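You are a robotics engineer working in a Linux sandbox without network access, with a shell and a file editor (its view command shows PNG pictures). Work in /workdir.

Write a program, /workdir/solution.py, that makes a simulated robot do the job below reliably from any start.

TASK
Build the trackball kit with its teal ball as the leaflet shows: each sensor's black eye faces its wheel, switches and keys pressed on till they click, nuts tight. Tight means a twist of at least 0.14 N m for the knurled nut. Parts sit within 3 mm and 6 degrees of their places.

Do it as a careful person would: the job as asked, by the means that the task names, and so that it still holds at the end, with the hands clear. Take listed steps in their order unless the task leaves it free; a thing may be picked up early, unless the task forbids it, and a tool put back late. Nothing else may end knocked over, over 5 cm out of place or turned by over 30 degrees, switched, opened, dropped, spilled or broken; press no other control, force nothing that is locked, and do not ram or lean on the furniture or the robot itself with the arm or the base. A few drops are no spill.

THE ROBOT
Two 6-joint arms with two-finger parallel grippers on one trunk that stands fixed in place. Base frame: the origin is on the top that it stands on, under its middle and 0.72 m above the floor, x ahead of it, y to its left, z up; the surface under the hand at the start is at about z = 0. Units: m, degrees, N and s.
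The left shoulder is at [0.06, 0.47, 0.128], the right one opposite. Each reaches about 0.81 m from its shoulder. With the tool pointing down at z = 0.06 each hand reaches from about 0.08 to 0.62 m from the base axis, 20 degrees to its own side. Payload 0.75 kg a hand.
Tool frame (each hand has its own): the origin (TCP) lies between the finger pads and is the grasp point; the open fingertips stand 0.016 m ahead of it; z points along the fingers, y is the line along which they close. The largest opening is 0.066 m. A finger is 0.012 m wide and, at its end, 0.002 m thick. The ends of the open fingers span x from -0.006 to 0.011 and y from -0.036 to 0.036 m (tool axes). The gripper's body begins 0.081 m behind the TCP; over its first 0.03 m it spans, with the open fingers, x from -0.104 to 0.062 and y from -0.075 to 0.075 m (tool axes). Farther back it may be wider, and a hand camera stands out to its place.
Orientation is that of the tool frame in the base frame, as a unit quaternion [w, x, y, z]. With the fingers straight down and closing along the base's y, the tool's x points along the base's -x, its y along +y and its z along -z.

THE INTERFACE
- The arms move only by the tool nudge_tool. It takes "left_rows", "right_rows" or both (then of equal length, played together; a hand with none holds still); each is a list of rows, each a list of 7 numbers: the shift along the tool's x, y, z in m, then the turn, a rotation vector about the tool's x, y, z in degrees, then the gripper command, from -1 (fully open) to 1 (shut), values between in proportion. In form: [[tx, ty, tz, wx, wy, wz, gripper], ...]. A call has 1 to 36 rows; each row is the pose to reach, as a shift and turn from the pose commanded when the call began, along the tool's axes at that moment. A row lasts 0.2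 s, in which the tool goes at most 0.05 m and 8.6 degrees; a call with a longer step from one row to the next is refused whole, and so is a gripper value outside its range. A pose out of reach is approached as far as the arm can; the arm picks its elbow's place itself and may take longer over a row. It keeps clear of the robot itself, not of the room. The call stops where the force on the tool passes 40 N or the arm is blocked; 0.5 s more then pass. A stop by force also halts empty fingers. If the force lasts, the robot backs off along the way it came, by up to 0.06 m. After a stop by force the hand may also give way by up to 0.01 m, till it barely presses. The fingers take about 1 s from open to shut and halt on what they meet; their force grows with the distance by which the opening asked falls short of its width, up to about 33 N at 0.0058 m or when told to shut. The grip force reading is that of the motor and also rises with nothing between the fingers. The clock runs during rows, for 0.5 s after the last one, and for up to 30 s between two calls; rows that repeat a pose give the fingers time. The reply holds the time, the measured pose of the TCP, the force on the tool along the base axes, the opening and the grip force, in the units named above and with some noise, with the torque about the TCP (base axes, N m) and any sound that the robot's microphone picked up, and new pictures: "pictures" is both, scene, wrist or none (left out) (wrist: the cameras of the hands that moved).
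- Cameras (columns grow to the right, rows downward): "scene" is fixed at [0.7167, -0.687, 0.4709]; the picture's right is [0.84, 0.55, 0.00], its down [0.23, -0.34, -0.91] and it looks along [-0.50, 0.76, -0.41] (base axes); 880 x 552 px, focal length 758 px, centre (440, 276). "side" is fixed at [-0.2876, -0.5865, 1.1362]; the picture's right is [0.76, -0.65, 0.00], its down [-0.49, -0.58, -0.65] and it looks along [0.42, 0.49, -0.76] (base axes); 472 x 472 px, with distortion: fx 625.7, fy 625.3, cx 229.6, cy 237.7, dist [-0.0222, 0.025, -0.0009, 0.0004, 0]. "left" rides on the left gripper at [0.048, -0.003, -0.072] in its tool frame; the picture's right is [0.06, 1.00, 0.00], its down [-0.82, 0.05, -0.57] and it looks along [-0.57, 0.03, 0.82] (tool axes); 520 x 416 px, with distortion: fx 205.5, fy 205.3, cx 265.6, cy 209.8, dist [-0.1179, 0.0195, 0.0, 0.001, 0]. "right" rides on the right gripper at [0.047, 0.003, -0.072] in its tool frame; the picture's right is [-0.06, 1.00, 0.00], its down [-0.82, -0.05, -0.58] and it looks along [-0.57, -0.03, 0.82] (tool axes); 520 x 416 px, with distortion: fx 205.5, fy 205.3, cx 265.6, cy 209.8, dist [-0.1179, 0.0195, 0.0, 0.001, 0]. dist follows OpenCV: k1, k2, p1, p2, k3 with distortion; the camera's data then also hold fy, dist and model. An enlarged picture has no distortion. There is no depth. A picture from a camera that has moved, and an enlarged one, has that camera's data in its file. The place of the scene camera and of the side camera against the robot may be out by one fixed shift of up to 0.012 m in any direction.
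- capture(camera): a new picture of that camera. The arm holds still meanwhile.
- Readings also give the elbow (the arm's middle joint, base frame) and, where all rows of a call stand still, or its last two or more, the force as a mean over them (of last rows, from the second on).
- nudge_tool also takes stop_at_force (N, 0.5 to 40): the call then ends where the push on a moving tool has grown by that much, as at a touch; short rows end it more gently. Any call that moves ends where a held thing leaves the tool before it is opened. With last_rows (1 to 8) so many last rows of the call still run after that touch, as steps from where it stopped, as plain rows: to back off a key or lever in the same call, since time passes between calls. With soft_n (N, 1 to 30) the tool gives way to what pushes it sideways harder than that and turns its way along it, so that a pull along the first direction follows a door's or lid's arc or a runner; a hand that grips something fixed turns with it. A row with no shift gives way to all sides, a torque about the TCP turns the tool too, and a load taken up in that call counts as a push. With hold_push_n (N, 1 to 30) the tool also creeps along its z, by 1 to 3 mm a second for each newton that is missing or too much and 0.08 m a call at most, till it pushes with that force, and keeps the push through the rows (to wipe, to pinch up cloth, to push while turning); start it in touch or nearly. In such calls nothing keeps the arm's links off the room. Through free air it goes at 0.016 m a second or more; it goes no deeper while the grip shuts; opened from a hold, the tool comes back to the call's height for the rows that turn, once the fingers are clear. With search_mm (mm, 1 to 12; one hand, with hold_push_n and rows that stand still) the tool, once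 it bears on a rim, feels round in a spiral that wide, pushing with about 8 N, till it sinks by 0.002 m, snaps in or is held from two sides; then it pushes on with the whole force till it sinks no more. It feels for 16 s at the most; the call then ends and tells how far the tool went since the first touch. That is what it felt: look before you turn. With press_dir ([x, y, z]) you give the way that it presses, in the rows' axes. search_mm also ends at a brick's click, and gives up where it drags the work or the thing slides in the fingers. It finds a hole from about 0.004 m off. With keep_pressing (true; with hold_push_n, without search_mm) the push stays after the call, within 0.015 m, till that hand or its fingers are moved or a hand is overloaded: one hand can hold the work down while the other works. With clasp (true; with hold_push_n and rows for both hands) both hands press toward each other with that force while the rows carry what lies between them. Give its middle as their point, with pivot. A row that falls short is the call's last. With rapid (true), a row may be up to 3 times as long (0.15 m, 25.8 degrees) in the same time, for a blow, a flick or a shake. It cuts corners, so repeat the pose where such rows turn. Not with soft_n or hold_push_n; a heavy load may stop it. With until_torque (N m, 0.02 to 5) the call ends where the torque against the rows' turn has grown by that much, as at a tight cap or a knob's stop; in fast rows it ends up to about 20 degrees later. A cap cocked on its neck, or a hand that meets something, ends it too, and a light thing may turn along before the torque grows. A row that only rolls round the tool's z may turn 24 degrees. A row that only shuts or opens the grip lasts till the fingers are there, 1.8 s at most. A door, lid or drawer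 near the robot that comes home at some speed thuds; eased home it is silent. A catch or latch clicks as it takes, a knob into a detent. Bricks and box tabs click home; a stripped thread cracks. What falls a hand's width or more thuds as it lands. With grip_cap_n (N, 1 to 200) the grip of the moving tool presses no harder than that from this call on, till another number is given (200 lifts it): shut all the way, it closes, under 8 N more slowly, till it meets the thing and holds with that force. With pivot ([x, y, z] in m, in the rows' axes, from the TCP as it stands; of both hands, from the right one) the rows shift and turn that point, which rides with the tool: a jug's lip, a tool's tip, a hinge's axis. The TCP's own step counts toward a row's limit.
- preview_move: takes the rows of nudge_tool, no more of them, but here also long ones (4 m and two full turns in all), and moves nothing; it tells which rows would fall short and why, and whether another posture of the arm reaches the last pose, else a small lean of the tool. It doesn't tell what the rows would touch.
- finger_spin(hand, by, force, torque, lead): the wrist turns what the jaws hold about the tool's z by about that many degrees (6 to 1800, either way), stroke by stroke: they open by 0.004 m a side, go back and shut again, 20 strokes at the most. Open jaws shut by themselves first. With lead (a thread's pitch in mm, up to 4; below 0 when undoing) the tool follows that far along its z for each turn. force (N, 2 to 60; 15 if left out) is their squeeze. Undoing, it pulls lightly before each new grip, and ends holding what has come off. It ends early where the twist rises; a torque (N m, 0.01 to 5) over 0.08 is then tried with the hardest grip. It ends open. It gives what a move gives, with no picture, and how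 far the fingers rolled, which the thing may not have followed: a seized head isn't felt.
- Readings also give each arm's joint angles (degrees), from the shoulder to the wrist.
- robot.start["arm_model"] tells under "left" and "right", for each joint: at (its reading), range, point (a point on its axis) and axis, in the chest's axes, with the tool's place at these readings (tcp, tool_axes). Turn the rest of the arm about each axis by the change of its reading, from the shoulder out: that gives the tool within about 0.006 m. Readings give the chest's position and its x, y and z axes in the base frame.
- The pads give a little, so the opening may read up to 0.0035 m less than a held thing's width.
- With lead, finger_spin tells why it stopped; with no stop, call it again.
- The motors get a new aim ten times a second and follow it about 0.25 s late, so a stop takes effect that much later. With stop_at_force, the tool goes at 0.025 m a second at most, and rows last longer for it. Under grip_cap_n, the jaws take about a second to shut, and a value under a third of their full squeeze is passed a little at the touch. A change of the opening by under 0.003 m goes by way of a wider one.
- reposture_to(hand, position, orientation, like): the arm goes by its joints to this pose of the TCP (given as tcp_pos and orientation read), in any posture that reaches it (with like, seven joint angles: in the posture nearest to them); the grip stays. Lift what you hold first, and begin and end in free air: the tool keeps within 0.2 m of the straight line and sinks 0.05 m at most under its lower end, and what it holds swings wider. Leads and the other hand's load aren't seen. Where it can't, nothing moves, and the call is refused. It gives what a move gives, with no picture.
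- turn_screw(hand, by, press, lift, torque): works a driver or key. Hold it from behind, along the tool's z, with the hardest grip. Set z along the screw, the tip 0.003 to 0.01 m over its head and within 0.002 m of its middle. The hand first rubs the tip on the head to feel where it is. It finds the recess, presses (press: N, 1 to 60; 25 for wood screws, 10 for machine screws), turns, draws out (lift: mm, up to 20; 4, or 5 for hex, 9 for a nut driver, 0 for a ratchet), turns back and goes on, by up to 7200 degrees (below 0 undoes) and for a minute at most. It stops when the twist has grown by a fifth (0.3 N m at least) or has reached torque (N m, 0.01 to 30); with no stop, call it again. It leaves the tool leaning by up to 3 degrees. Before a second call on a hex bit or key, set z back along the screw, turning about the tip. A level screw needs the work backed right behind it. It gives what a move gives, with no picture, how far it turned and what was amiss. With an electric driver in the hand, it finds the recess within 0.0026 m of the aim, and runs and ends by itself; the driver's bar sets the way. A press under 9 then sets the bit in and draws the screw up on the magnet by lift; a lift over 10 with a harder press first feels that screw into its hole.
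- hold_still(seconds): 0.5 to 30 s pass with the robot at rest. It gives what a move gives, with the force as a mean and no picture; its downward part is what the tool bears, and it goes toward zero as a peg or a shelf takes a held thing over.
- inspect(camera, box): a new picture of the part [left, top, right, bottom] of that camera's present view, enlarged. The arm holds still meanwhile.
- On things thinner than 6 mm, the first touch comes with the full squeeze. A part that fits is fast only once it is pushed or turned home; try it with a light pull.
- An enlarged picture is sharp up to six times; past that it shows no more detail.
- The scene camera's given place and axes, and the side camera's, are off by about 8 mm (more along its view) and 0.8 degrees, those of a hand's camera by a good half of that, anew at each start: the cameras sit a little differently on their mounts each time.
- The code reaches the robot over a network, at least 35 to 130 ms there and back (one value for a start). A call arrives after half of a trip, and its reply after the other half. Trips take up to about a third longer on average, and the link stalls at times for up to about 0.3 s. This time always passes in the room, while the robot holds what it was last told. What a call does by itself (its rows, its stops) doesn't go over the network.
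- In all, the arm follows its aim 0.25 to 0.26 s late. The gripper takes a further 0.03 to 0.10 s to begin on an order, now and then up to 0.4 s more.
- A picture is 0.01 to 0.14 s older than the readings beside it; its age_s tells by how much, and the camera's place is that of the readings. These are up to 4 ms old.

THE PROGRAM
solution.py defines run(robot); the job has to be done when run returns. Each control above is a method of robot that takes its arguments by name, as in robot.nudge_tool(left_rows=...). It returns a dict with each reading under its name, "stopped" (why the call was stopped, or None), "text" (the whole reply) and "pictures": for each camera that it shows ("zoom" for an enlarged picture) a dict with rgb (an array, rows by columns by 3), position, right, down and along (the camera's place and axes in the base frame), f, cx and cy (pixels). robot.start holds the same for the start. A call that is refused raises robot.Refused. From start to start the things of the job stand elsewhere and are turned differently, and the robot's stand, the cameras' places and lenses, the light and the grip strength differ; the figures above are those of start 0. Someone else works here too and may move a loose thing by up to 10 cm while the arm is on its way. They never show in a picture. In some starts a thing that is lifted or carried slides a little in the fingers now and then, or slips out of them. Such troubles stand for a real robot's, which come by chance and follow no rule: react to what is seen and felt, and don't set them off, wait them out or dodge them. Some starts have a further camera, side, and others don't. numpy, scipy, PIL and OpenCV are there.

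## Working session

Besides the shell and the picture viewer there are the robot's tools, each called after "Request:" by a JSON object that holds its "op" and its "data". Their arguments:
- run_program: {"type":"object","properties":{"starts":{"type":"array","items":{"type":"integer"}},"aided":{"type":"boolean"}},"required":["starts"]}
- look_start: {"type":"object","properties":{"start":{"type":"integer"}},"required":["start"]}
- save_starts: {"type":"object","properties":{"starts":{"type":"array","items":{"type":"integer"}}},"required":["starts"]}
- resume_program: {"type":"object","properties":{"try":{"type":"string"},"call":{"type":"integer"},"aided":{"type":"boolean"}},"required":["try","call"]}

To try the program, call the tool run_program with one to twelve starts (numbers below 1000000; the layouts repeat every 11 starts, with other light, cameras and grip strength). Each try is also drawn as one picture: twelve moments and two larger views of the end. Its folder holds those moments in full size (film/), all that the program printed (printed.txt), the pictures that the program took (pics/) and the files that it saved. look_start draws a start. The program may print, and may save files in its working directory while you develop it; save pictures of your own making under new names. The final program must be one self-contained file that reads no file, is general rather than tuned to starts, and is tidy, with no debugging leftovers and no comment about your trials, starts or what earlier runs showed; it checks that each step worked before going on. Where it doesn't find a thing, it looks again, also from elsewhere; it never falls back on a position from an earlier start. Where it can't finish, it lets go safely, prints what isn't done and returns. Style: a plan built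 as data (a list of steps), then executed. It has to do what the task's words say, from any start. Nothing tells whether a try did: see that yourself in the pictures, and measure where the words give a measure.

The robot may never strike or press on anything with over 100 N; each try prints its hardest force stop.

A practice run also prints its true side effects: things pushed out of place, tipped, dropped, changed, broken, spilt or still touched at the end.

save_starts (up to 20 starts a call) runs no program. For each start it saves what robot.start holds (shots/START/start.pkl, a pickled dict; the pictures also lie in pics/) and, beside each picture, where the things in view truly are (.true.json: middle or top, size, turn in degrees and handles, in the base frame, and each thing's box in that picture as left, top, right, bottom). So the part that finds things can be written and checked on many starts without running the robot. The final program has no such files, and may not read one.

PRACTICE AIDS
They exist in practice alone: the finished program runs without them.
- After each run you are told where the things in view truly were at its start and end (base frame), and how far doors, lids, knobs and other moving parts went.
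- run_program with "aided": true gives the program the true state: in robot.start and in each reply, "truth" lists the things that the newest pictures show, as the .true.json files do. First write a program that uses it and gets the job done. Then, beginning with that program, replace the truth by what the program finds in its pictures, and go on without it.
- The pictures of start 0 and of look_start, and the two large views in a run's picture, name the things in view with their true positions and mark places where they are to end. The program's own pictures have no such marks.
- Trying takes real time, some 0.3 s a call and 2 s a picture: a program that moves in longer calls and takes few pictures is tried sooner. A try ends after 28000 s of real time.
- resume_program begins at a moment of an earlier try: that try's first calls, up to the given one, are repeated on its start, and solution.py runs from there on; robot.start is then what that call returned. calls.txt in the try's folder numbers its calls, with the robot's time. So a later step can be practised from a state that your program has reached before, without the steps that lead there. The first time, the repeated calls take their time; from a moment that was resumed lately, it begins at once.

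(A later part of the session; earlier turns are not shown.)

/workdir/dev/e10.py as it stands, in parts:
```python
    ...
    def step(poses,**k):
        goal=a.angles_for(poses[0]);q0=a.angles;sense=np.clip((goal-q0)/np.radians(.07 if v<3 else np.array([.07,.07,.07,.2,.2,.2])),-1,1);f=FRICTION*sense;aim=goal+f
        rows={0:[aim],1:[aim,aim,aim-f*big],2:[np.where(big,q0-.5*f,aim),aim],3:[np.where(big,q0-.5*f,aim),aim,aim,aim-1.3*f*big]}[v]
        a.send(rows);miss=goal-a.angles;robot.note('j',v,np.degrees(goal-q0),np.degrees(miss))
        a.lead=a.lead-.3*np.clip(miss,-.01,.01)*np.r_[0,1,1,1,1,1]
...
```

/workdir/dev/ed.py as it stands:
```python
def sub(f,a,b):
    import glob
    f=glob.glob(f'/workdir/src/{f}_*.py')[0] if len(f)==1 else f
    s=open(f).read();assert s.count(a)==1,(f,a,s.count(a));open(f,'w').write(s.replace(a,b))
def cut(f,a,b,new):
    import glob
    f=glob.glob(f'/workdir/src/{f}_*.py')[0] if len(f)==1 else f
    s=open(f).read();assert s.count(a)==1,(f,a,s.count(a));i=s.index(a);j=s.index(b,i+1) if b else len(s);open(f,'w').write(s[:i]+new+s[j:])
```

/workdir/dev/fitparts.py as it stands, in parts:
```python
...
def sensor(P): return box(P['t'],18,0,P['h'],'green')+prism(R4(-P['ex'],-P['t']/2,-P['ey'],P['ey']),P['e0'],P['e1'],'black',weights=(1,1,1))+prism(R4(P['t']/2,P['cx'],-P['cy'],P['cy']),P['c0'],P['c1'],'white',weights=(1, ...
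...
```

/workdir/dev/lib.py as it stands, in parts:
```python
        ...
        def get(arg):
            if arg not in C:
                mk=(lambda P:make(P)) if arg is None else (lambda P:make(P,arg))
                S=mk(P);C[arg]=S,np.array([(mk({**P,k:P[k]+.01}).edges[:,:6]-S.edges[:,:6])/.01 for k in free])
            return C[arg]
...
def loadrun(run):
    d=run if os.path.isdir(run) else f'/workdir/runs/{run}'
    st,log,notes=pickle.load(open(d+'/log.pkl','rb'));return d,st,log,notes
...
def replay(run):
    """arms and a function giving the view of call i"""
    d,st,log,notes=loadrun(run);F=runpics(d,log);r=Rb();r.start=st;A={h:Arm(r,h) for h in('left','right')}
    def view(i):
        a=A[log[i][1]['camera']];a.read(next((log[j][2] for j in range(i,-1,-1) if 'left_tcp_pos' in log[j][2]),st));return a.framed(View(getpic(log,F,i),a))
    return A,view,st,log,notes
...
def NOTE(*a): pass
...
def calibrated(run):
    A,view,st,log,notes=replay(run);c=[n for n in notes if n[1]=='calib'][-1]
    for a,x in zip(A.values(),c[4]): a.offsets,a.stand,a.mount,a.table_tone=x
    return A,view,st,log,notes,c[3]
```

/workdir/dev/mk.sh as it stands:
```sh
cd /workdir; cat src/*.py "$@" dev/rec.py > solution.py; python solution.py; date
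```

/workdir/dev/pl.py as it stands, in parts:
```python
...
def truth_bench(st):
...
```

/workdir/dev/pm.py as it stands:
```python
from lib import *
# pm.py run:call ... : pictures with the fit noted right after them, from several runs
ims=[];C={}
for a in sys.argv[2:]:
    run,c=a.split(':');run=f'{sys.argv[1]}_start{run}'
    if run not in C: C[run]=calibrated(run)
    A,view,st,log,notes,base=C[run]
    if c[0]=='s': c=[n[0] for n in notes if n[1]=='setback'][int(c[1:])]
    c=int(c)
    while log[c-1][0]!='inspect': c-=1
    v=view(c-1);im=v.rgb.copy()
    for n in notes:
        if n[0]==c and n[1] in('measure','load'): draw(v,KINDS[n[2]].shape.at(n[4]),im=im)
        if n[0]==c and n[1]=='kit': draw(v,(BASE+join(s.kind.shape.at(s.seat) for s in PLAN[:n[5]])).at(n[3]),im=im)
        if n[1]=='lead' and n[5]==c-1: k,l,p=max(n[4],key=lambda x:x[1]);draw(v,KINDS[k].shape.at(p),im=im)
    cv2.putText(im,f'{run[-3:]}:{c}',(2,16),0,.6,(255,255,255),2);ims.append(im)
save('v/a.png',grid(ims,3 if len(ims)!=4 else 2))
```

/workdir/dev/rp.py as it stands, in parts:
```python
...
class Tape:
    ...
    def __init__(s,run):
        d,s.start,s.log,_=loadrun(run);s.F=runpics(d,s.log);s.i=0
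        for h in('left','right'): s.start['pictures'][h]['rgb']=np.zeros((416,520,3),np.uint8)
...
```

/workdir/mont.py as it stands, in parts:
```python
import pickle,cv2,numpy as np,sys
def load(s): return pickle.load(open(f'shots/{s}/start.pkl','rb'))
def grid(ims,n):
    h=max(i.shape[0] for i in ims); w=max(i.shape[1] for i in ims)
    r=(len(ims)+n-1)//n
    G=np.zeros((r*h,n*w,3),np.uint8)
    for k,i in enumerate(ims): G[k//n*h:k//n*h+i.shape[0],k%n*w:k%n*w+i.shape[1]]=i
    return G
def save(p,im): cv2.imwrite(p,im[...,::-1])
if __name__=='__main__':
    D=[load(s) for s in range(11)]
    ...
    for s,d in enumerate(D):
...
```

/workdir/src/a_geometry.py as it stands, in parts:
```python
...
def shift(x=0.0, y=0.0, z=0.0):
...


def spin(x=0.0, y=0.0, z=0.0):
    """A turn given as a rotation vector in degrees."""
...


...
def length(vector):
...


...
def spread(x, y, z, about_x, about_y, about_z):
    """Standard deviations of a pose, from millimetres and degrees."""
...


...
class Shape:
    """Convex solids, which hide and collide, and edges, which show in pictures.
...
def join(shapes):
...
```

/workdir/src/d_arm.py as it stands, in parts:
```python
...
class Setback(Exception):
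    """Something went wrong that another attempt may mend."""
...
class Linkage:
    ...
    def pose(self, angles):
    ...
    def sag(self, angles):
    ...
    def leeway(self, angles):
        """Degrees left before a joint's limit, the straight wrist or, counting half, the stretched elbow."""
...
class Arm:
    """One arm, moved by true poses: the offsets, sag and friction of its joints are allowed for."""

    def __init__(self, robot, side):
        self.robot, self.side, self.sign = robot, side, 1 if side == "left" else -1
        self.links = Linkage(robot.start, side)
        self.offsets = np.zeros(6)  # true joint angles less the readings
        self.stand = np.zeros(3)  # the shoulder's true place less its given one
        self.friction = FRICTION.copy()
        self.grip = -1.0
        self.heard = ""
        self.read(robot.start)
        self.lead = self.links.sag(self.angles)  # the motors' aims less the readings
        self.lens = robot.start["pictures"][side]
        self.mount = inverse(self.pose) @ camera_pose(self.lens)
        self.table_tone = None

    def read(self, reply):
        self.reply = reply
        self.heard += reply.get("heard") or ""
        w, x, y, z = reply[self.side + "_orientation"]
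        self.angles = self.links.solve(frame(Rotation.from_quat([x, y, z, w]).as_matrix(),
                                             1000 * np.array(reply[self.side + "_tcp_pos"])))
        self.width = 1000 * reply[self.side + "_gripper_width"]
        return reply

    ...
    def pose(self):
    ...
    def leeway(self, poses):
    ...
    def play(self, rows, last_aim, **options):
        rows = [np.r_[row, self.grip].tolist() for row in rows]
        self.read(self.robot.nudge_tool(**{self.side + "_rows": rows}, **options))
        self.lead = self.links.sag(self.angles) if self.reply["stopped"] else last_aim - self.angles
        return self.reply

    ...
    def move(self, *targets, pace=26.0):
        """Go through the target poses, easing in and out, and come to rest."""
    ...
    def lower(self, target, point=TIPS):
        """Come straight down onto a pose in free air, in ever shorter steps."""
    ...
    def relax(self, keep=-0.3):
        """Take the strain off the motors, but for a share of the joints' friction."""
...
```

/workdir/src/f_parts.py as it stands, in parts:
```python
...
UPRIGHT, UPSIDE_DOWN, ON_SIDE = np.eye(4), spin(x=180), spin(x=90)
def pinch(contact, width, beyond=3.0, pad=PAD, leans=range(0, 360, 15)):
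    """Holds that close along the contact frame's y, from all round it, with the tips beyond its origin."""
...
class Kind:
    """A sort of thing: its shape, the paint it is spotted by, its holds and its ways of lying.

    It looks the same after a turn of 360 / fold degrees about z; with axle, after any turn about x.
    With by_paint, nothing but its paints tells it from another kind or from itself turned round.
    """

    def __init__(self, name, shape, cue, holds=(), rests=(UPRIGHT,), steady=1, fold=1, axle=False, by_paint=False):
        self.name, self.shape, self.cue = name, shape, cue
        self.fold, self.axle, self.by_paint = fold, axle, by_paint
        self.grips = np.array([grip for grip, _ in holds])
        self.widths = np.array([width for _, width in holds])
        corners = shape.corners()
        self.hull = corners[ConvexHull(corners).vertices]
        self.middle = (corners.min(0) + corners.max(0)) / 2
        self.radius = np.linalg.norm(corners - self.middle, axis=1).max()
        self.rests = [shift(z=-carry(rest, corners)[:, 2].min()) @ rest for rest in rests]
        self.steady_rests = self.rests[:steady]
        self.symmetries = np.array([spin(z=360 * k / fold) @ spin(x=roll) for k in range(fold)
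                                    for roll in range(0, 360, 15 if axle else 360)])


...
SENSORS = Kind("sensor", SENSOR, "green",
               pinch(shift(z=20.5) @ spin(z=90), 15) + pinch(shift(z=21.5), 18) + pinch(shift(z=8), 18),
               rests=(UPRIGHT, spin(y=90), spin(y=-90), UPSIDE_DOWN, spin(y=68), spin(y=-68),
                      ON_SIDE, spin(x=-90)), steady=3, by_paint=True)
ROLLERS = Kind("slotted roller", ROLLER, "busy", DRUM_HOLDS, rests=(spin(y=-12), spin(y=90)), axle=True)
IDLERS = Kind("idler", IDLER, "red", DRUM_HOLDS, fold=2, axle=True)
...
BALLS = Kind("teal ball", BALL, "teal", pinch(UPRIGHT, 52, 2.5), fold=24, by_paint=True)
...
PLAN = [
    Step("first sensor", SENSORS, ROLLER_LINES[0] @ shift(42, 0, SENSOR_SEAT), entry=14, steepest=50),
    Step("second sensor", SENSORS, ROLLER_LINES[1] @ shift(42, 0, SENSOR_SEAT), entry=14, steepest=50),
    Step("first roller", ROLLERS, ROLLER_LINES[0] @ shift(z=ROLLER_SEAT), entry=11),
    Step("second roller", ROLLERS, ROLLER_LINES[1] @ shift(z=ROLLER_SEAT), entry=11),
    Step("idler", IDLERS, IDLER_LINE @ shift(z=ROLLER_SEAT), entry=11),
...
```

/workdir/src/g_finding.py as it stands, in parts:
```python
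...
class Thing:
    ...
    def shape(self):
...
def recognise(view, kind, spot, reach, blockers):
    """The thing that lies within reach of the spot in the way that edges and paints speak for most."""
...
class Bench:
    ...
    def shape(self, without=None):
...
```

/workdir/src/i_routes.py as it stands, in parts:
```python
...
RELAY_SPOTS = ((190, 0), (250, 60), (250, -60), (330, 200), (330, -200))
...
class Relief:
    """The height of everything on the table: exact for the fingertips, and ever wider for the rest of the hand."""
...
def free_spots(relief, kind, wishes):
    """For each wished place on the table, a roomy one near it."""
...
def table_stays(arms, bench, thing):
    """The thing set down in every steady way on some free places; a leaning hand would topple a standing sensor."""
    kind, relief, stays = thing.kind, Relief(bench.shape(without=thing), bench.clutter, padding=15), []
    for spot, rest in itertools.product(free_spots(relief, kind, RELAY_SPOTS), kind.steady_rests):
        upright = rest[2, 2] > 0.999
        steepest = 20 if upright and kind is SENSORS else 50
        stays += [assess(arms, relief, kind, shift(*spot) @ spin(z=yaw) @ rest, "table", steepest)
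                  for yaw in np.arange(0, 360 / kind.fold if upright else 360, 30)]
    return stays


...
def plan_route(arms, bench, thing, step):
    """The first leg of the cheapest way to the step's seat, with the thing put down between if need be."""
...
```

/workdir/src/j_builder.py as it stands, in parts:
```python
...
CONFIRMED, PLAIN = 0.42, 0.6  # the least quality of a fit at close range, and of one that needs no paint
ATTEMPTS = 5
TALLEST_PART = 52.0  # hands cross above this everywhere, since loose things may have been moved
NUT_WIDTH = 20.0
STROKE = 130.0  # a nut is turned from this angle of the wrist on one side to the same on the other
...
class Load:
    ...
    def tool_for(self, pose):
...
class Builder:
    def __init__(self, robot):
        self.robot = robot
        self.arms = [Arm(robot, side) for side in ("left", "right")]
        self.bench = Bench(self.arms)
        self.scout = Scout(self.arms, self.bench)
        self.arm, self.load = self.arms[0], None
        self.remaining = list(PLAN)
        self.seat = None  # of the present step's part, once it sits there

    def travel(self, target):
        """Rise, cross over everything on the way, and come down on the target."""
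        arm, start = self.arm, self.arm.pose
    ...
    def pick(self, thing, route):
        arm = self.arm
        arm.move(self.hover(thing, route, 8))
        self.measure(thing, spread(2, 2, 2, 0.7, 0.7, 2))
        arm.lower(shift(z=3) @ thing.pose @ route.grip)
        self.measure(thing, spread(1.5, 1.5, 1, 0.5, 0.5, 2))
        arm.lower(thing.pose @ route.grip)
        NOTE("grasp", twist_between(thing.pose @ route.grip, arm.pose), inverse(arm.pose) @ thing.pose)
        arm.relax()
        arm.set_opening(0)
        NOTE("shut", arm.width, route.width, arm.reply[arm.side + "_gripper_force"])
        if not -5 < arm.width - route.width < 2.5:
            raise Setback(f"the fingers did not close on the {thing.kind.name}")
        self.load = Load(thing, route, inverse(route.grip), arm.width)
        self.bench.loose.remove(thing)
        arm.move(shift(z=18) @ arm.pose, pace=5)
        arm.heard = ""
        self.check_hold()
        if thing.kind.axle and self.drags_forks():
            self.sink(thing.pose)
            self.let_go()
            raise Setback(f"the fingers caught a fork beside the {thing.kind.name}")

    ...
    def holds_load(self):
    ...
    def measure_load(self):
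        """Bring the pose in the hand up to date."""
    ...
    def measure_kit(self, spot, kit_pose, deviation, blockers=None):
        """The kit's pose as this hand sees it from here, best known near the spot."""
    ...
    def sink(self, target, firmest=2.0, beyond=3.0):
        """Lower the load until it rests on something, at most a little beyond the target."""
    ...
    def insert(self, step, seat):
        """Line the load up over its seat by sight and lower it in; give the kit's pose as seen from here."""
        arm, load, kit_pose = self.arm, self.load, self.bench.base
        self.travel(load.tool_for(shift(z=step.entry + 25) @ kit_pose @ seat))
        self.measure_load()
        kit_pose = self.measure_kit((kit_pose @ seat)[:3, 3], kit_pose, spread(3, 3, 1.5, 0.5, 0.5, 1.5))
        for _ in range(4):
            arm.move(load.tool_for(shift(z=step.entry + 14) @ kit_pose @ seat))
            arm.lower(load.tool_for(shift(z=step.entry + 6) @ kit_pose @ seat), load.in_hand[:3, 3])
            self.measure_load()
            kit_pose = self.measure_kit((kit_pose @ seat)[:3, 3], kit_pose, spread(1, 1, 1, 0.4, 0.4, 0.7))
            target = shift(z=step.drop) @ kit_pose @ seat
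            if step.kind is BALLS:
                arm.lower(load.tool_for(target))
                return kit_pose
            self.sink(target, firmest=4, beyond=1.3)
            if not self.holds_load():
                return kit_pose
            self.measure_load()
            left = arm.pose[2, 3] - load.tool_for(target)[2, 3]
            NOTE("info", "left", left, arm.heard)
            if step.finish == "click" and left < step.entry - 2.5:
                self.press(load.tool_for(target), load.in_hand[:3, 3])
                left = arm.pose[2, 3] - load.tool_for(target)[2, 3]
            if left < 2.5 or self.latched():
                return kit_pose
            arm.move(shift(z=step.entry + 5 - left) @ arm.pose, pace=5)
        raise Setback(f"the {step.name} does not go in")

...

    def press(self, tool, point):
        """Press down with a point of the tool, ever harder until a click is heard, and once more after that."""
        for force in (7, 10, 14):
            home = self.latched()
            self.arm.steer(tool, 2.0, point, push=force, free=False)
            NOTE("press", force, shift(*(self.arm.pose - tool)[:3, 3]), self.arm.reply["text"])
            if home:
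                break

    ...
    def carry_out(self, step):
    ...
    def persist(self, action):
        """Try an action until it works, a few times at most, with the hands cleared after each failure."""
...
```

```bash
cd /workdir; cp -r src old/src_030; cd dev; python3 - <<'E'
from ed import *
sub('f','''               pinch(shift(z=20.5) @ spin(z=90), 15) + pinch(shift(z=21.5), 18) + pinch(shift(z=8), 18),
               rests=(UPRIGHT, spin(y=90), spin(y=-90), UPSIDE_DOWN, spin(y=68), spin(y=-68),
                      ON_SIDE, spin(x=-90)), steady=3, by_paint=True)''','''               pinch(shift(z=20.5) @ spin(z=90), 15) + pinch(shift(z=21.5), 18) + pinch(shift(z=8), 18)
               + pinch(shift(z=14.5) @ spin(x=90), 29),
               rests=[spin(y=tilt) for tilt in (0, 90, -90, 68, -68, 144, -144, 180)]
               + [ON_SIDE @ spin(z=roll) for roll in (0, 34, -34, 146, -146, 180)], steady=3, by_paint=True)''')
sub('d','''    def __init__(self, robot, side):
        self.robot, self.side, self.sign = robot, side, 1 if side == "left" else -1
''','''    def __init__(self, robot, side, sounds):
        self.robot, self.side, self.sign = robot, side, 1 if side == "left" else -1
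        self.sounds = sounds  # a list that both arms add to
''')
sub('d','''        self.heard = ""
''','')
sub('d','''        self.reply = reply
        self.heard += reply.get("heard") or ""
''','''        self.reply = reply
        self.sounds.append(reply.get("heard") or "")
''')
sub('d','''        self.heard += reply.get("heard") or ""
''','''        self.sounds.append(reply.get("heard") or "")
''')
sub('d','''        self.lead = self.links.sag(self.angles) if self.reply["stopped"] else last_aim - self.angles
''','''        fell_short = self.reply["stopped"] or "out of reach" in self.reply["text"]
        self.lead = self.links.sag(self.angles) if fell_short else last_aim - self.angles
''')
sub('j','''        self.robot = robot
        self.arms = [Arm(robot, side) for side in ("left", "right")]''','''        self.robot = robot
        self.sounds = []  # heard during the present step
        self.arms = [Arm(robot, side, self.sounds) for side in ("left", "right")]''')
sub('j','''        arm.heard = ""
''','')
cut('j','''        for _ in range(4):
            arm.move(load.tool_for(shift(z=step.entry + 14)''','''    def press(self''','''        for aside in ASIDES:
            if arm.leeway(load.tool_for(kit_pose @ seat)) < -2:
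                raise Setback(f"the {step.name} has turned too far in the fingers")
            arm.move(load.tool_for(shift(z=step.entry + 14) @ kit_pose @ seat))
            arm.lower(load.tool_for(shift(z=step.entry + 6) @ kit_pose @ seat), load.in_hand[:3, 3])
            self.measure_load()
            kit_pose = self.measure_kit((kit_pose @ seat)[:3, 3], kit_pose, spread(1, 1, 1, 0.4, 0.4, 0.7))
            target = shift(*aside, step.drop) @ kit_pose @ seat
            if step.kind is BALLS:
                arm.lower(load.tool_for(target))
                return kit_pose
            self.sink(target, firmest=4, beyond=1.3)
            if not self.holds_load():
                return kit_pose
            self.measure_load()
            NOTE("info", "left", self.height_over(target), "".join(self.sounds))
            if step.finish == "click" and self.height_over(target) < step.entry - 2.5:
                self.press(load.tool_for(target), load.in_hand[:3, 3])
            if not self.is_home(target):
                arm.relax()
            if self.is_home(target):
                return kit_pose
            arm.move(shift(z=step.entry + 5 - self.height_over(target)) @ arm.pose, pace=5)
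        raise Setback(f"the {step.name} does not go in")

    def height_over(self, target):
        return self.arm.pose[2, 3] - self.load.tool_for(target)[2, 3]

    def is_home(self, target):
        return self.height_over(target) < 2.5 or self.latched()

    def latched(self):
        heard = " ".join(self.sounds)
        return heard.rfind("snap") > heard.rfind("pop")

''')
sub('j','''ATTEMPTS = 5
''','''ATTEMPTS = 5
ASIDES = ((0, 0), (0, 0), (0.9, 0), (-0.9, 0), (0, 0.9), (0, -0.9))  # a part that won't go in is offered off centre
''')
sub('j','''        self.seat = None

    def recover''','''        self.seat = None
        self.sounds.clear()

    def recover''')
sub('lib.py',"A={h:Arm(r,h) for h","A={h:Arm(r,h,[]) for h")
E
grep -n "heard\|Arm(" ../src/*.py smoke.py rp.py pl.py ld.py; cat smoke.py | head -80; cat pl.py; cat rp.py
```

```text
../src/d_arm.py:108:        self.sounds.append(reply.get("heard") or "")
../src/d_arm.py:231:        self.sounds.append(reply.get("heard") or "")
../src/j_builder.py:30:        self.sounds = []  # heard during the present step
../src/j_builder.py:31:        self.arms = [Arm(robot, side, self.sounds) for side in ("left", "right")]
../src/j_builder.py:227:        heard = " ".join(self.sounds)
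../src/j_builder.py:228:        return heard.rfind("snap") > heard.rfind("pop")
../src/j_builder.py:231:        """Press down with a point of the tool, ever harder until a click is heard, and once more after that."""
smoke.py:10:        s.start=st;s.r=dict(st);s.L={h:Arm(s,h) for h in('left','right')};s.C={h:a.links.pose(a.angles+a.lead) for h,a in s.L.items()};s.n=0
smoke.py:18:        r[h+'_gripper_width']=(wd if wd>0 else W[0]-1*(W[0]!=22)-2*(W[0]==22) if rnd.random()>P/10 else 0)/1e3;r['heard']='snap' if rnd.random()<.03 else ''
pl.py:4:    r=Rb();r.start=st;arms=[Arm(r,h) for h in('left','right')];b=Bench(arms);sw=['red switch','yellow switch']
# runs the builder against a kinematic mock with faked vision and random mishaps, to catch slips in the code
import lib,random,io,contextlib,collections
from pl import *
seed=int(sys.argv[1]);rnd=random.Random(seed);P=float(sys.argv[2]) if len(sys.argv)>2 else .02
st=loadrun(f'011_start{100+seed%11}')[1]
for h in('left','right'): st['pictures'][h]['rgb']=np.zeros((416,520,3),np.uint8)
class Mock:
    class Refused(Exception): pass
    def __init__(s):
        s.start=st;s.r=dict(st);s.L={h:Arm(s,h) for h in('left','right')};s.C={h:a.links.pose(a.angles+a.lead) for h,a in s.L.items()};s.n=0
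    def nudge_tool(s,**kw):
        h='left' if 'left_rows' in kw else 'right';rows=np.array(kw[h+'_rows']);assert 1<=len(rows)<=36 and np.isfinite(rows).all();s.n+=1
        F=[np.eye(4)]+[frame(rotation(np.radians(r[3:6])),r[:3]*1e3) for r in rows]
        for a,b in itertools.pairwise(F):
            t=twist_between(a,b);assert length(t[:3])<50 and np.degrees(length(t[3:]))<(24 if length(t[:5])<1e-6 else 8.6),t
        s.C[h]=s.C[h]@F[-1];L=s.L[h].links;q=L.solve(s.C[h]);T=L.pose(q-L.sag(q));r=s.r=dict(s.r);x,y,z,w=Rotation.from_matrix(T[:3,:3]).as_quat()
        r[h+'_tcp_pos']=T[:3,3]/1e3;r[h+'_orientation']=[w,x,y,z];wd=(1-rows[-1,6])*33
        r[h+'_gripper_width']=(wd if wd>0 else W[0]-1*(W[0]!=22)-2*(W[0]==22) if rnd.random()>P/10 else 0)/1e3;r['heard']='snap' if rnd.random()<.03 else ''
        r['stopped']='torque' if 'until_torque' in kw and rnd.random()<.6 else None;r[h+'_ft_torque']=[0,0,.4*(wd==0)*rnd.random()];r['text']=''
        return r
    def inspect(s,camera,box): return {'pictures':{'zoom':dict(rgb=np.zeros((52,65,3),np.uint8),f=50,cx=32,cy=26)}}
W=[0];B=Builder(Mock());tb=truth_bench(st)[1];tb.loose.append(Thing(KINDS['yellow key'],shift(200,-300)))
def ff(pose,shape=None): return Fit(pose,.9 if rnd.random()>(.7 if shape is IDLER_FORKS else P) else .1,.8,100)
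lib.track=lambda v,sh,pose,*a,**k:ff(pose);lib.refine=lambda s,pose,*a,**k:ff(pose,s[0][1]);lib.paint_agreement=lambda *a:.9
lib.recognise=lambda v,k,*a:Thing(k,np.eye(4))
_pr=lib.plan_route
def pr(*a):
    r=_pr(*a);W[0]=r.width
    if r.cost==np.inf: print(a[3].name,a[2].middle,[(t.kind.name,t.middle.round()) for t in a[1].loose],file=sys.stderr)
    return r
lib.plan_route=pr
for a in B.arms: a.table_tone=np.zeros(3)
def survey(): B.bench.base=tb.base;B.bench.loose=list(tb.loose)
B.survey=survey;home=[(t.kind,t.pose) for t in tb.loose];_s=B.scout.search
B.scout.search=lambda w,cue=None:_s(w,cue)+[Thing(k,p,.8) for k,p in home if k in w]
o=io.StringIO()
with contextlib.redirect_stdout(o): left=B.build()
print(seed,B.robot.n,'left',len(left),[l[9:45] for l in o.getvalue().split('\n')][:14])
from lib import *
import time
def truth_bench(st):
    r=Rb();r.start=st;arms=[Arm(r,h) for h in('left','right')];b=Bench(arms);sw=['red switch','yellow switch']
    for t in st['truth']:
        nm=TN[t['name']];nm=sw.pop() if nm=='switch' else 'red key' if nm=='key' else nm;k=KINDS[nm]
        P=shift(*np.array(t['centre'])*1e3)@spin(z=t['yaw'])@spin(x=t['tilt'] if nm=='sensor' else 0)@shift(*-k.middle)
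        if nm=='base': P[2,3]=0;b.base=P
        else: b.loose.append(Thing(k,P))
        if nm=='idler': b.loose.append(Thing(RACKS,P@shift(0,-40,-32)))
    return arms,b
if __name__=='__main__':
  for s in map(int,sys.argv[1:]):
    arms,b=truth_bench(loadrun(f'011_start{s}')[1]);print('---',s,end=' ')
    for step in PLAN:
        th=[t for t in b.loose if t.kind is step.kind]
        if th:
            th=th[0];print('|',step.name.split()[-1],end=' ')
            for leg in range(5):
                t0=time.time()
                try: r=plan_route(arms,b,th,step)
                except Setback: print('NONE',end=' ');break
                ln=lambda T:round(np.degrees(np.arccos(np.clip(-(T@r.grip)[2,2],-1,1))))
                print(f'{r.arm.side[0]}{r.cost:.0f}'+(f' t{ln(th.pose)}/{ln(r.target)}' if ln(th.pose)+ln(r.target) else '')+(f' g{r.gaps[0]:.0f}/{r.gaps[1]:.0f}' if min(r.gaps)<7 else '')+(f' w{r.width}' if step.kind is SENSORS else '')+(f' >{r.target[:2,3].round()} {time.time()-t0:.1f}s' +r.end if r.end!='seat' else ''),end=' ')
                th.pose=r.target
                if r.end=='seat': break
            b.loose.remove(th)
        b.kit=b.kit+step.kind.shape.at(step.seat)
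    print()
# runs the present code against a recorded try for as long as the calls keep in step
from lib import *
View.call=0
class End(BaseException): pass
class Tape:
    class Refused(Exception): pass
    def __init__(s,run):
        d,s.start,s.log,_=loadrun(run);s.F=runpics(d,s.log);s.i=0
        for h in('left','right'): s.start['pictures'][h]['rgb']=np.zeros((416,520,3),np.uint8)
    def __getattr__(s,name):
        def call(**kw):
            same=lambda l:l[0]==name and set(l[1])==set(kw) and l[1].get('camera')==kw.get('camera')
            if s.i>=len(s.log): raise End
            if not same(s.log[s.i]):
                if name=='nudge_tool' and s.log[s.i][0]=='inspect':
                    s.extra=s.__dict__.get('extra',0)+1
                    if s.extra>60: raise End
                    return next(l[2] for l in s.log[s.i::-1] if l[0]==name)
                j=next((j for j in range(s.i,min(s.i+6,len(s.log))) if same(s.log[j])),None)
                if j is None: raise End
                s.i=j
            r=s.log[s.i][2];s.i+=1
            return {**r,'pictures':{'zoom':getpic(s.log,s.F,s.i-1)}} if name=='inspect' else r
        return call
for run in sys.argv[1:]:
    t=Tape(run);B=Builder(t)
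    try: B.build()
    except End: pass
    print(run,'calls',t.i,'of',len(t.log),'steps left',len(B.remaining),'loose',len(B.bench.loose))
```

```bash
cd /workdir/dev; sed -i 's/Arm(s,h)/Arm(s,h,[])/' smoke.py; sed -i 's/Arm(r,h)/Arm(r,h,[])/' pl.py; python3 - <<'E'
from lib import *
import collections
H=collections.Counter();Lw=[];O=[]
for d in sorted(glob.glob('/workdir/runs/0*_start*')):
    try: A,view,st,log,notes=replay(d)
    except Exception: continue
    for i,l in enumerate(log):
        if l[2].get('heard'): H[l[2]['heard']]+=1
        if d[-12:-9] in('024','028','030') and 'out of reach' in l[2].get('text',''): O.append((d[-3:],i+1))
    if d[-12:-9] in('024','028','030'):
        for n in notes:
            if n[1]=='route': cur=n
            if n[1]=='sink':
                a=A[cur[3]];a.read(log[n[0]-1][2]);Lw.append((round(float(a.links.leeway(a.angles)),1),d[-3:],cur[2],cur[3]))
print(H,O);print(sorted({(x[1],x[2]):x for x in sorted(Lw,reverse=True)}.values())[:14])
E
cat > st.py <<'E'
from lib import *
import time
A,view,st,log,notes,base=calibrated('030_start277')
for n in notes:
    if n[1]=='lead' and length(n[2][:2]-[219,382])<30 and n[0]<600:
        t0=time.time();t=recognise(view(n[5]),SENSORS,n[2],12,Shape());print(n[0],round(t.likeness,2),t.middle,t.pose[2,:3],round(time.time()-t0,1))
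E
python3 st.py
```

```text
Counter({'snap': 180, 'thud': 2, 'pop': 1}) [('278', 464)]
[(5.6, '278', 'switch board', 'right'), (5.7, '247', 'first roller', 'left'), (6.5, '261', 'first roller', 'left'), (6.6, '263', 'idler', 'left'), (7.0, '283', 'first roller', 'left'), (7.1, '250', 'first roller', 'left'), (7.1, '252', 'idler', 'left'), (7.4, '242', 'red switch', 'right'), (7.4, '261', 'idler', 'left'), (7.5, '285', 'idler', 'left'), (7.7, '242', 'second nut', 'left'), (7.9, '250', 'idler', 'left'), (7.9, '280', 'first roller', 'left'), (8.0, '283', 'idler', 'left')]
237 0.58 [214.19 382.11   5.49] [ 0.55 -0.84 -0.  ] 2.1
238 0.58 [214.22 382.06   5.57] [ 0.55 -0.84 -0.  ] 2.0
239 0.58 [214.24 381.96   5.58] [ 0.55 -0.84 -0.  ] 1.8
338 0.59 [214.15 381.99   5.87] [ 0.55 -0.84 -0.  ] 1.9
366 0.58 [213.93 381.75   5.68] [ 0.55 -0.84 -0.  ] 1.8
395 0.58 [213.98 382.07   5.4 ] [ 0.55 -0.84 -0.  ] 1.8
515 0.58 [213.97 381.72   5.49] [ 0.55 -0.84 -0.  ] 1.9
538 0.58 [213.96 381.86   5.38] [ 0.55 -0.84 -0.  ] 1.8
557 0.58 [214.14 382.06   5.46] [ 0.55 -0.84 -0.  ] 1.9
```

```bash
cd /workdir/dev; nproc; (python3 pl.py 100 101 102 103 104 105 | cut -c1-260) & (python3 pl.py 106 107 108 109 110 | cut -c1-260); wait; cat > sr.py <<'E'
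from pl import *
import random
rnd=random.Random(1)
for k,rest in enumerate(SENSORS.rests):
  for rep in range(2):
    arms,b=truth_bench(loadrun('011_start101')[1]);b.loose=[t for t in b.loose if t.kind is not SENSORS]
    [spot]=free_spots(Relief(b.shape(),b.clutter),SENSORS,[(rnd.uniform(150,450),rnd.uniform(-400,400))])
    th=Thing(SENSORS,shift(*spot)@spin(z=rnd.uniform(0,360))@rest);b.loose.append(th);print(k,np.array(spot),end=': ')
    for leg in range(5):
        r=plan_route(arms,b,th,PLAN[1]);ln=lambda T:round(np.degrees(np.arccos(np.clip(-(T@r.grip)[2,2],-1,1))))
        print(f'{r.arm.side[0]}{r.cost:.0f} t{ln(th.pose)}/{ln(r.target)} w{r.width} g{r.gaps[0]} {r.end} {r.target[2,:3].round(1)}',end=' | ');th.pose=r.target
        if r.end=='seat': break
    print()
E
python3 sr.py
```

```text
2
--- 106 | sensor r5 g7/4 w15 | sensor l3 w18 | roller l7 | roller l5 g7/4 | idler l5 | board r3 | switch r4 | switch r3 | key r5 | plate l4 | nut l5 | nut l19 t15/15 >[162.   0.] 1.6stable r3 | ring l4 | ball r10 t15/15 | rest r14 t15/15 
--- 107 | sensor l17 w15 >[130.  44.] 6.3stable r4 g7/4 w15 | sensor l3 w18 | roller l10 t0/15 | roller l5 g7/4 | idler l6 | board r3 | switch r10 t15/15 | switch r2 | key r3 | plate l4 | nut l3 | nut l14 >[135.   0.] 1.5stable r3 | ring l4 | ball r4 | rest r1
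--- 108 | sensor l6 g7/4 w15 | sensor l3 w18 | roller l5 | roller l4 | idler l3 | board l5 | switch l2 | switch l3 | key l3 | plate l3 | nut l21 t15/15 >[388. 245.] 1.7stable l6 | nut l3 | ring l3 | ball r10 t15/15 | rest r24 >[164. -33.] 1.2stable l13 t15/15 
--- 109 | sensor l14 t15/15 w18 | sensor l5 w18 | roller l10 t0/15 | roller l4 | idler l10 t15/15 | board r3 | switch l3 | switch r3 | key r3 | plate l5 | nut l3 | nut r19 t30/30 >[ 354. -216.] 1.5stable r2 | ring l4 | ball r4 | rest r13 t15/15 
--- 110 | sensor r5 g7/4 w15 | sensor l5 w18 | roller l4 | roller l4 | idler l3 | board r3 | switch l2 | switch r3 | key l2 | plate l3 | nut l3 | nut l5 | ring l3 | ball r10 t15/15 | rest r14 t15/15 
--- 100 | sensor l59 t45/45 w18 >[146.  99.] 6.7stable l35 t45/45 w18 | sensor r4 w18 | roller l5 | roller l3 | idler l4 | board r3 | switch r3 | switch l3 | key l3 | plate l4 | nut l3 | nut l15 >[136.   0.] 1.5stable r3 | ring l3 | ball r5 | rest r13 t15/15 
--- 101 | sensor l11 t15/15 w18 | sensor l4 w18 | roller l6 | roller l5 g7/4 | idler l4 | board r3 | switch r3 | switch r2 | key r3 | plate l4 | nut l3 | nut r4 | ring l3 | ball r3 | rest r13 t15/15 
--- 102 | sensor r4 g7/4 w15 | sensor l3 w18 | roller l4 | roller l4 g7/4 | idler l4 | board r3 | switch r3 | switch l4 | key r3 | plate l3 | nut l2 | nut r5 | ring l3 | ball r4 | rest r14 t15/15 
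--- 103 | sensor l5 g7/4 w15 | sensor l3 w18 | roller l3 | roller l3 | idler l3 | board l3 | switch l4 | switch r5 | key r12 t15/15 | plate l3 | nut l2 | nut l6 | ring l3 | ball r14 >[143. -19.] 0.9stable l3 | rest r14 t15/15 
--- 104 | sensor l12 t15/15 w18 | sensor l11 t15/15 w18 | roller l7 | roller l4 | idler l5 | board r3 | switch l3 | switch r4 | key l2 | plate l4 | nut l4 | nut l15 >[126.   0.] 1.6stable r3 | ring l4 | ball r3 | rest r13 t15/15 
--- 105 | sensor l4 g7/4 w15 | sensor l3 w18 | roller l3 | roller l3 | idler l3 | board r3 | switch r2 | switch r20 t30/30 >[ 360. -194.] 1.6stable r2 | key l10 t15/15 | plate l4 | nut l3 | nut l6 | ring l3 | ball r4 | rest r13 t15/15 
0 [146 295]: l5 t0/0 w18 g7.0 seat [0. 0. 1.] | 
0 [157  29]: l3 t0/0 w18 g7.0 seat [0. 0. 1.] | 
1 [378 278]: l46 t45/45 w18 g7.0 slot [0. 0. 1.] | l4 t0/0 w18 g7.0 seat [0. 0. 1.] | 
1 [137 267]: l58 t0/0 w29 g7.0 table [-1.  0.  0.] | l46 t45/45 w18 g7.0 slot [0. 0. 1.] | l4 t0/0 w18 g7.0 seat [0. 0. 1.] | 
2 [ 379 -398]: r34 t45/45 w18 g7.0 seat [0. 0. 1.] | 
2 [ 444 -194]: r45 t0/0 w29 g7.0 table [1. 0. 0.] | r33 t45/45 w18 g7.0 seat [0. 0. 1.] | 
3 [ 420 -376]: r35 t38/30 w18 g7.0 slot [0. 0. 1.] | l4 t0/0 w18 g7.0 seat [0. 0. 1.] | 
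3 [306 359]: l46 t23/45 w18 g7.0 slot [0. 0. 1.] | l4 t0/0 w18 g7.0 seat [0. 0. 1.] | 
4 [ 170 -150]: r22 t38/30 w18 g7.0 seat [0. 0. 1.] | 
4 [ 170 -150]: r46 t7/15 w18 g7.0 table [1. 0. 0.] | r33 t45/45 w18 g7.0 seat [0. 0. 1.] | 
5 [ 183 -234]: r63 t24/30 w18 g7.0 table [-1.  0.  0.] | r46 t45/45 w18 g7.0 slot [0. 0. 1.] | l4 t0/0 w18 g7.0 seat [0. 0. 1.] | 
5 [ 286 -131]: r64 t9/45 w18 g7.0 table [-1.  0.  0.] | r46 t45/45 w18 g7.0 slot [0. 0. 1.] | l4 t0/0 w18 g7.0 seat [0. 0. 1.] | 
6 [471  24]: linf t144/0 w15 g0.0 seat [0. 0. 1.] | 
6 [222 387]: l66 t9/45 w18 g7.0 table [1. 0. 0.] | l33 t45/45 w18 g7.0 seat [0. 0. 1.] | 
7 [ 170 -152]: l56 t45/45 w18 g7.0 table [1. 0. 0.] | l33 t45/45 w18 g7.0 seat [0. 0. 1.] | 
7 [310 374]: l54 t45/45 w18 g7.0 table [1. 0. 0.] | l33 t45/45 w18 g7.0 seat [0. 0. 1.] | 
8 [471  24]: l67 t45/45 w29 g7.0 table [1. 0. 0.] | l33 t45/45 w18 g7.0 seat [0. 0. 1.] | 
8 [306 359]: linf t90/0 w15 g0.0 seat [0. 0. 1.] | 
9 [302 104]: linf t90/0 w15 g0.0 seat [0. 0. 1.] | 
9 [142 227]: l52 t26/30 w29 g7.0 table [1. 0. 0.] | l33 t45/45 w18 g7.0 seat [0. 0. 1.] | 
10 [153  44]: l63 t26/30 w29 g7.0 table [-1.  0.  0.] | l46 t45/45 w18 g7.0 slot [0. 0. 1.] | l4 t0/0 w18 g7.0 seat [0. 0. 1.] | 
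10 [ 437 -138]: r64 t26/30 w29 g7.0 table [-1.  0.  0.] | l46 t45/45 w18 g7.0 slot [0. 0. 1.] | l4 t0/0 w18 g7.0 seat [0. 0. 1.] | 
11 [283 357]: l49 t41/15 w29 g7.0 table [1. 0. 0.] | l33 t45/45 w18 g7.0 seat [0. 0. 1.] | 
11 [ 170 -152]: r50 t26/30 w29 g7.0 table [1. 0. 0.] | l33 t45/45 w18 g7.0 seat [0. 0. 1.] | 
12 [174 169]: l64 t11/45 w29 g7.0 table [-1.  0.  0.] | l47 t45/45 w18 g7.0 slot [0. 0. 1.] | l4 t0/0 w18 g7.0 seat [0. 0. 1.] | 
12 [ 437 -138]: r68 t11/45 w29 g7.0 table [-1.  0.  0.] | r46 t45/45 w18 g7.0 slot [0. 0. 1.] | l4 t0/0 w18 g7.0 seat [0. 0. 1.] | 
13 [301 386]: l69 t45/45 w29 g7.0 table [1. 0. 0.] | l33 t45/45 w18 g7.0 seat [0. 0. 1.] | 
13 [300 359]: l39 t45/45 w15 g7.0 seat [0. 0. 1.] | 
```

```bash
cd /workdir/dev; python3 - <<'E'
from ed import *
sub('i','''    """The thing set down in every steady way on some free places; a leaning hand would topple a standing sensor."""
    kind, relief, stays = thing.kind, Relief(bench.shape(without=thing), bench.clutter, padding=15), []
    for spot, rest in itertools.product(free_spots(relief, kind, RELAY_SPOTS), kind.steady_rests):
        upright = rest[2, 2] > 0.999
        steepest = 20 if upright and kind is SENSORS else 50
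''','''    """The thing set down on some free places, in every steady way and as it lies now."""
    kind, relief, stays = thing.kind, Relief(bench.shape(without=thing), bench.clutter, padding=15), []
    present = min(kind.rests, key=lambda rest: length((rest - thing.pose)[2, :3]))
    rests = [rest for index, rest in enumerate(kind.rests) if index < kind.steady or rest is present]
    for spot, rest in itertools.product(free_spots(relief, kind, RELAY_SPOTS), rests):
        upright = rest[2, 2] > 0.999
        steepest = 20 if upright and kind is SENSORS else 50  # a leaning hand would topple a standing sensor
''')
sub('f','''        self.steady_rests = self.rests[:steady]
''','')
sub('f','''        self.fold, self.axle, self.by_paint = fold, axle, by_paint''','''        self.steady, self.fold, self.axle, self.by_paint = steady, fold, axle, by_paint''')
sub('f','''    It looks the same after a turn of 360''','''    The first few of the rests are steady enough to set it down in.
    It looks the same after a turn of 360''')
E
grep -n steady_rests ../src/*.py *.py; python3 sr.py | grep -n "^6\|^8\|^9"; cat > /tmp/body.py <<'E'
def body(B,route):
    B.bench.lost.append(Thing(SENSORS,shift(177,288)))
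    print(B.persist(lambda:B.carry_out(B.remaining[0])))
E
python3 res.py 030_start277 218 /tmp/body.py
```

```text
13:6 [471  24]: r66 t21/21 w18 g7.0 table [ 0.6  0.  -0.8] | l49 t24/30 w18 g7.0 table [1. 0. 0.] | l33 t45/45 w18 g7.0 seat [0. 0. 1.] | 
14:6 [222 387]: l63 t6/6 w18 g7.0 table [ 0.6  0.  -0.8] | l49 t39/15 w18 g7.0 table [1. 0. 0.] | l33 t45/45 w18 g7.0 seat [0. 0. 1.] | 
17:8 [471  24]: l63 t15/15 w29 g7.0 table [0. 1. 0.] | l47 t45/45 w15 g7.0 slot [0. 0. 1.] | l4 t0/0 w18 g7.0 seat [0. 0. 1.] | 
18:8 [306 359]: l59 t0/0 w29 g7.0 table [0. 1. 0.] | l47 t45/45 w15 g7.0 slot [0. 0. 1.] | l4 t0/0 w18 g7.0 seat [0. 0. 1.] | 
19:9 [302 104]: linf t90/0 w15 g0.0 seat [0. 0. 1.] | 
20:9 [142 227]: l52 t26/30 w29 g7.0 table [1. 0. 0.] | l33 t45/45 w18 g7.0 seat [0. 0. 1.] | 
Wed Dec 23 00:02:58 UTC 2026
```

Request:
{"op": "resume_program", "data": {"try": "030_start277", "call": 218}}

```text
start 277: the program ran to its end; ended at 664 s after 243 calls; force stops 0; side effects: none; picture: runs/031_start277/film.png
truly, at the start (base frame, m): trackball base middle [0.295, -0.009, 0.036], turned -93.0 degrees; slotted roller middle [0.237, 0.235, 0.032], turned -83.0 degrees; slotted roller middle [0.276, 0.24, 0.032], turned -83.0 degrees; idler roller middle [0.315, 0.255, 0.032], turned -83.0 degrees; wheel sensor middle [0.32, 0.342, 0.015], turned 125.0 degrees; wheel sensor middle [0.182, 0.286, 0.015], turned 93.0 degrees; top plate middle [0.417, 0.164, 0.008], turned -86.0 degrees; thumb wheel ring middle [0.417, 0.353, 0.005], turned 33.0 degrees; resin ball middle [0.268, -0.189, 0.026], turned -94.0 degrees; switch board middle [0.126, -0.032, 0.007], turned -60.0 degrees; wrist rest middle [0.348, -0.181, 0.012], turned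 -83.0 degrees; knurled nut middle [0.124, 0.14, 0.008], turned 26.0 degrees; knurled nut middle [0.113, 0.085, 0.008], turned -105.0 degrees; key switch middle [0.241, -0.123, 0.011], turned 108.0 degrees; key switch middle [0.316, -0.295, 0.011], turned 102.0 degrees; key cap middle [0.493, -0.267, 0.008], turned 46.0 degrees
truly, at the end (base frame, m): trackball base middle [0.295, -0.009, 0.036], turned -93.0 degrees; slotted roller middle [0.237, 0.235, 0.032], turned -83.0 degrees; slotted roller middle [0.276, 0.24, 0.032], turned -83.0 degrees; idler roller middle [0.315, 0.255, 0.032], turned -83.0 degrees; wheel sensor middle [0.364, -0.055, 0.031], turned -93.0 degrees; wheel sensor middle [0.205, 0.394, 0.008], turned -129.0 degrees; top plate middle [0.417, 0.164, 0.008], turned -86.0 degrees; thumb wheel ring middle [0.417, 0.353, 0.005], turned 33.0 degrees; resin ball middle [0.268, -0.189, 0.026], turned -94.0 degrees; switch board middle [0.126, -0.032, 0.007], turned -60.0 degrees; wrist rest middle [0.348, -0.181, 0.012], turned -83.0 degrees; knurled nut middle [0.124, 0.14, 0.008], turned 26.0 degrees; knurled nut middle [0.113, 0.085, 0.008], turned -105.0 degrees; key switch middle [0.241, -0.123, 0.011], turned 108.0 degrees; key switch middle [0.316, -0.295, 0.011], turned 102.0 degrees; key cap middle [0.493, -0.267, 0.008], turned 46.0 degrees
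setback: the fingers did not close on the sensor
setback: the fingers did not close on the sensor
setback: the fingers did not close on the sensor
setback: the fingers did not close on the sensor
setback: the fingers did not close on the sensor
False
```

```bash
cd /workdir/dev; python3 lg.py 031_start277 "" route,measure,grasp,shut,setback; python3 pm.py 031 277:s0 277:s1 277:s2
```

```text
== second sensor left c52 w29 g7.0 7.0 RELAY 254.0 103.0 @9; meas 0.78 z7.9 [-0.1 3.0 -0.5 1.6 0.1 1.4] @12; meas 0.62 z8.5 [-0.2 0.1 0.6 0.3 -0.0 0.3] @14; meas 0.60 z8.3 [-0.0 0.2 -0.3 -0.3 0.2 0.4] @31; grasp [-1.0 1.2 7.3 0.4 -0.1 -0.6]; shut 8.8; SETBACK the fingers did not close on the sensor @49; 
== second sensor left c52 w29 g7.0 7.0 RELAY 253.0 103.0 @55; meas 0.76 z7.7 [-3.9 3.5 -0.6 -0.5 -0.5 -2.2] @59; meas 0.75 z8.2 [-0.1 0.2 0.5 0.6 0.3 0.8] @61; meas 0.50 z8.3 [0.1 0.3 0.1 -0.1 0.2 0.6] @78; grasp [-1.1 1.3 7.2 -0.4 -0.2 -1.2]; shut 9.2; SETBACK the fingers did not close on the sensor @96; 
== second sensor left c53 w29 g7.0 7.0 RELAY 253.0 103.0 @102; meas 0.75 z7.5 [-4.2 3.9 -0.8 -0.4 -0.4 -1.9] @106; meas 0.69 z8.4 [0.4 0.3 0.9 0.5 0.2 0.8] @108; meas 0.48 z8.2 [-0.5 0.0 -0.2 0.1 0.2 0.7] @125; grasp [-0.3 2.3 8.0 0.5 -0.4 -1.2]; shut 0.1; SETBACK the fingers did not close on the sensor @143; 
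== second sensor left c53 w29 g7.0 7.0 RELAY 250.0 103.0 @149; meas 0.78 z7.8 [-0.2 -0.3 -0.3 0.2 0.1 -0.7] @153; meas 0.74 z8.0 [0.0 0.3 0.2 0.0 -0.2 0.3] @155; meas 0.49 z8.2 [-0.2 0.1 0.1 -0.3 0.1 0.5] @172; grasp [-0.6 1.5 7.2 1.0 0.4 -1.0]; shut 8.6; SETBACK the fingers did not close on the sensor @190; 
== second sensor left c53 w29 g7.0 7.0 RELAY 254.0 102.0 @196; meas 0.75 z7.8 [-5.7 2.9 -0.3 0.3 0.2 3.4] @200; meas 0.71 z8.4 [0.2 0.4 0.6 -0.0 -0.2 0.4] @202; meas 0.67 z8.2 [-0.0 -0.2 -0.2 0.0 -0.1 0.1] @219; grasp [-0.4 0.9 24.9 0.7 0.4 -2.1]; shut 0.0; SETBACK the fingers did not close on the sensor @237; Traceback (most recent call last):
  File "/workdir/dev/pm.py", line 6, in <module>
    if run not in C: C[run]=calibrated(run)
                            ~~~~~~~~~~^^^^^
  File "/workdir/dev/lib.py", line 77, in calibrated
    A,view,st,log,notes=replay(run);c=[n for n in notes if n[1]=='calib'][-1]
                        ~~~~~~^^^^^
  File "/workdir/dev/lib.py", line 68, in replay
    d,st,log,notes=loadrun(run);F=runpics(d,log);r=Rb();r.start=st;A={h:Arm(r,h,[]) for h in('left','right')}
                                                                        ~~~^^^^^^^^
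  File "/workdir/src/d_arm.py", line 102, in __init__
    self.lens = robot.start["pictures"][side]
                ~~~~~~~~~~~~~~~~~~~~~~~^^^^^^
KeyError: 'left'
```

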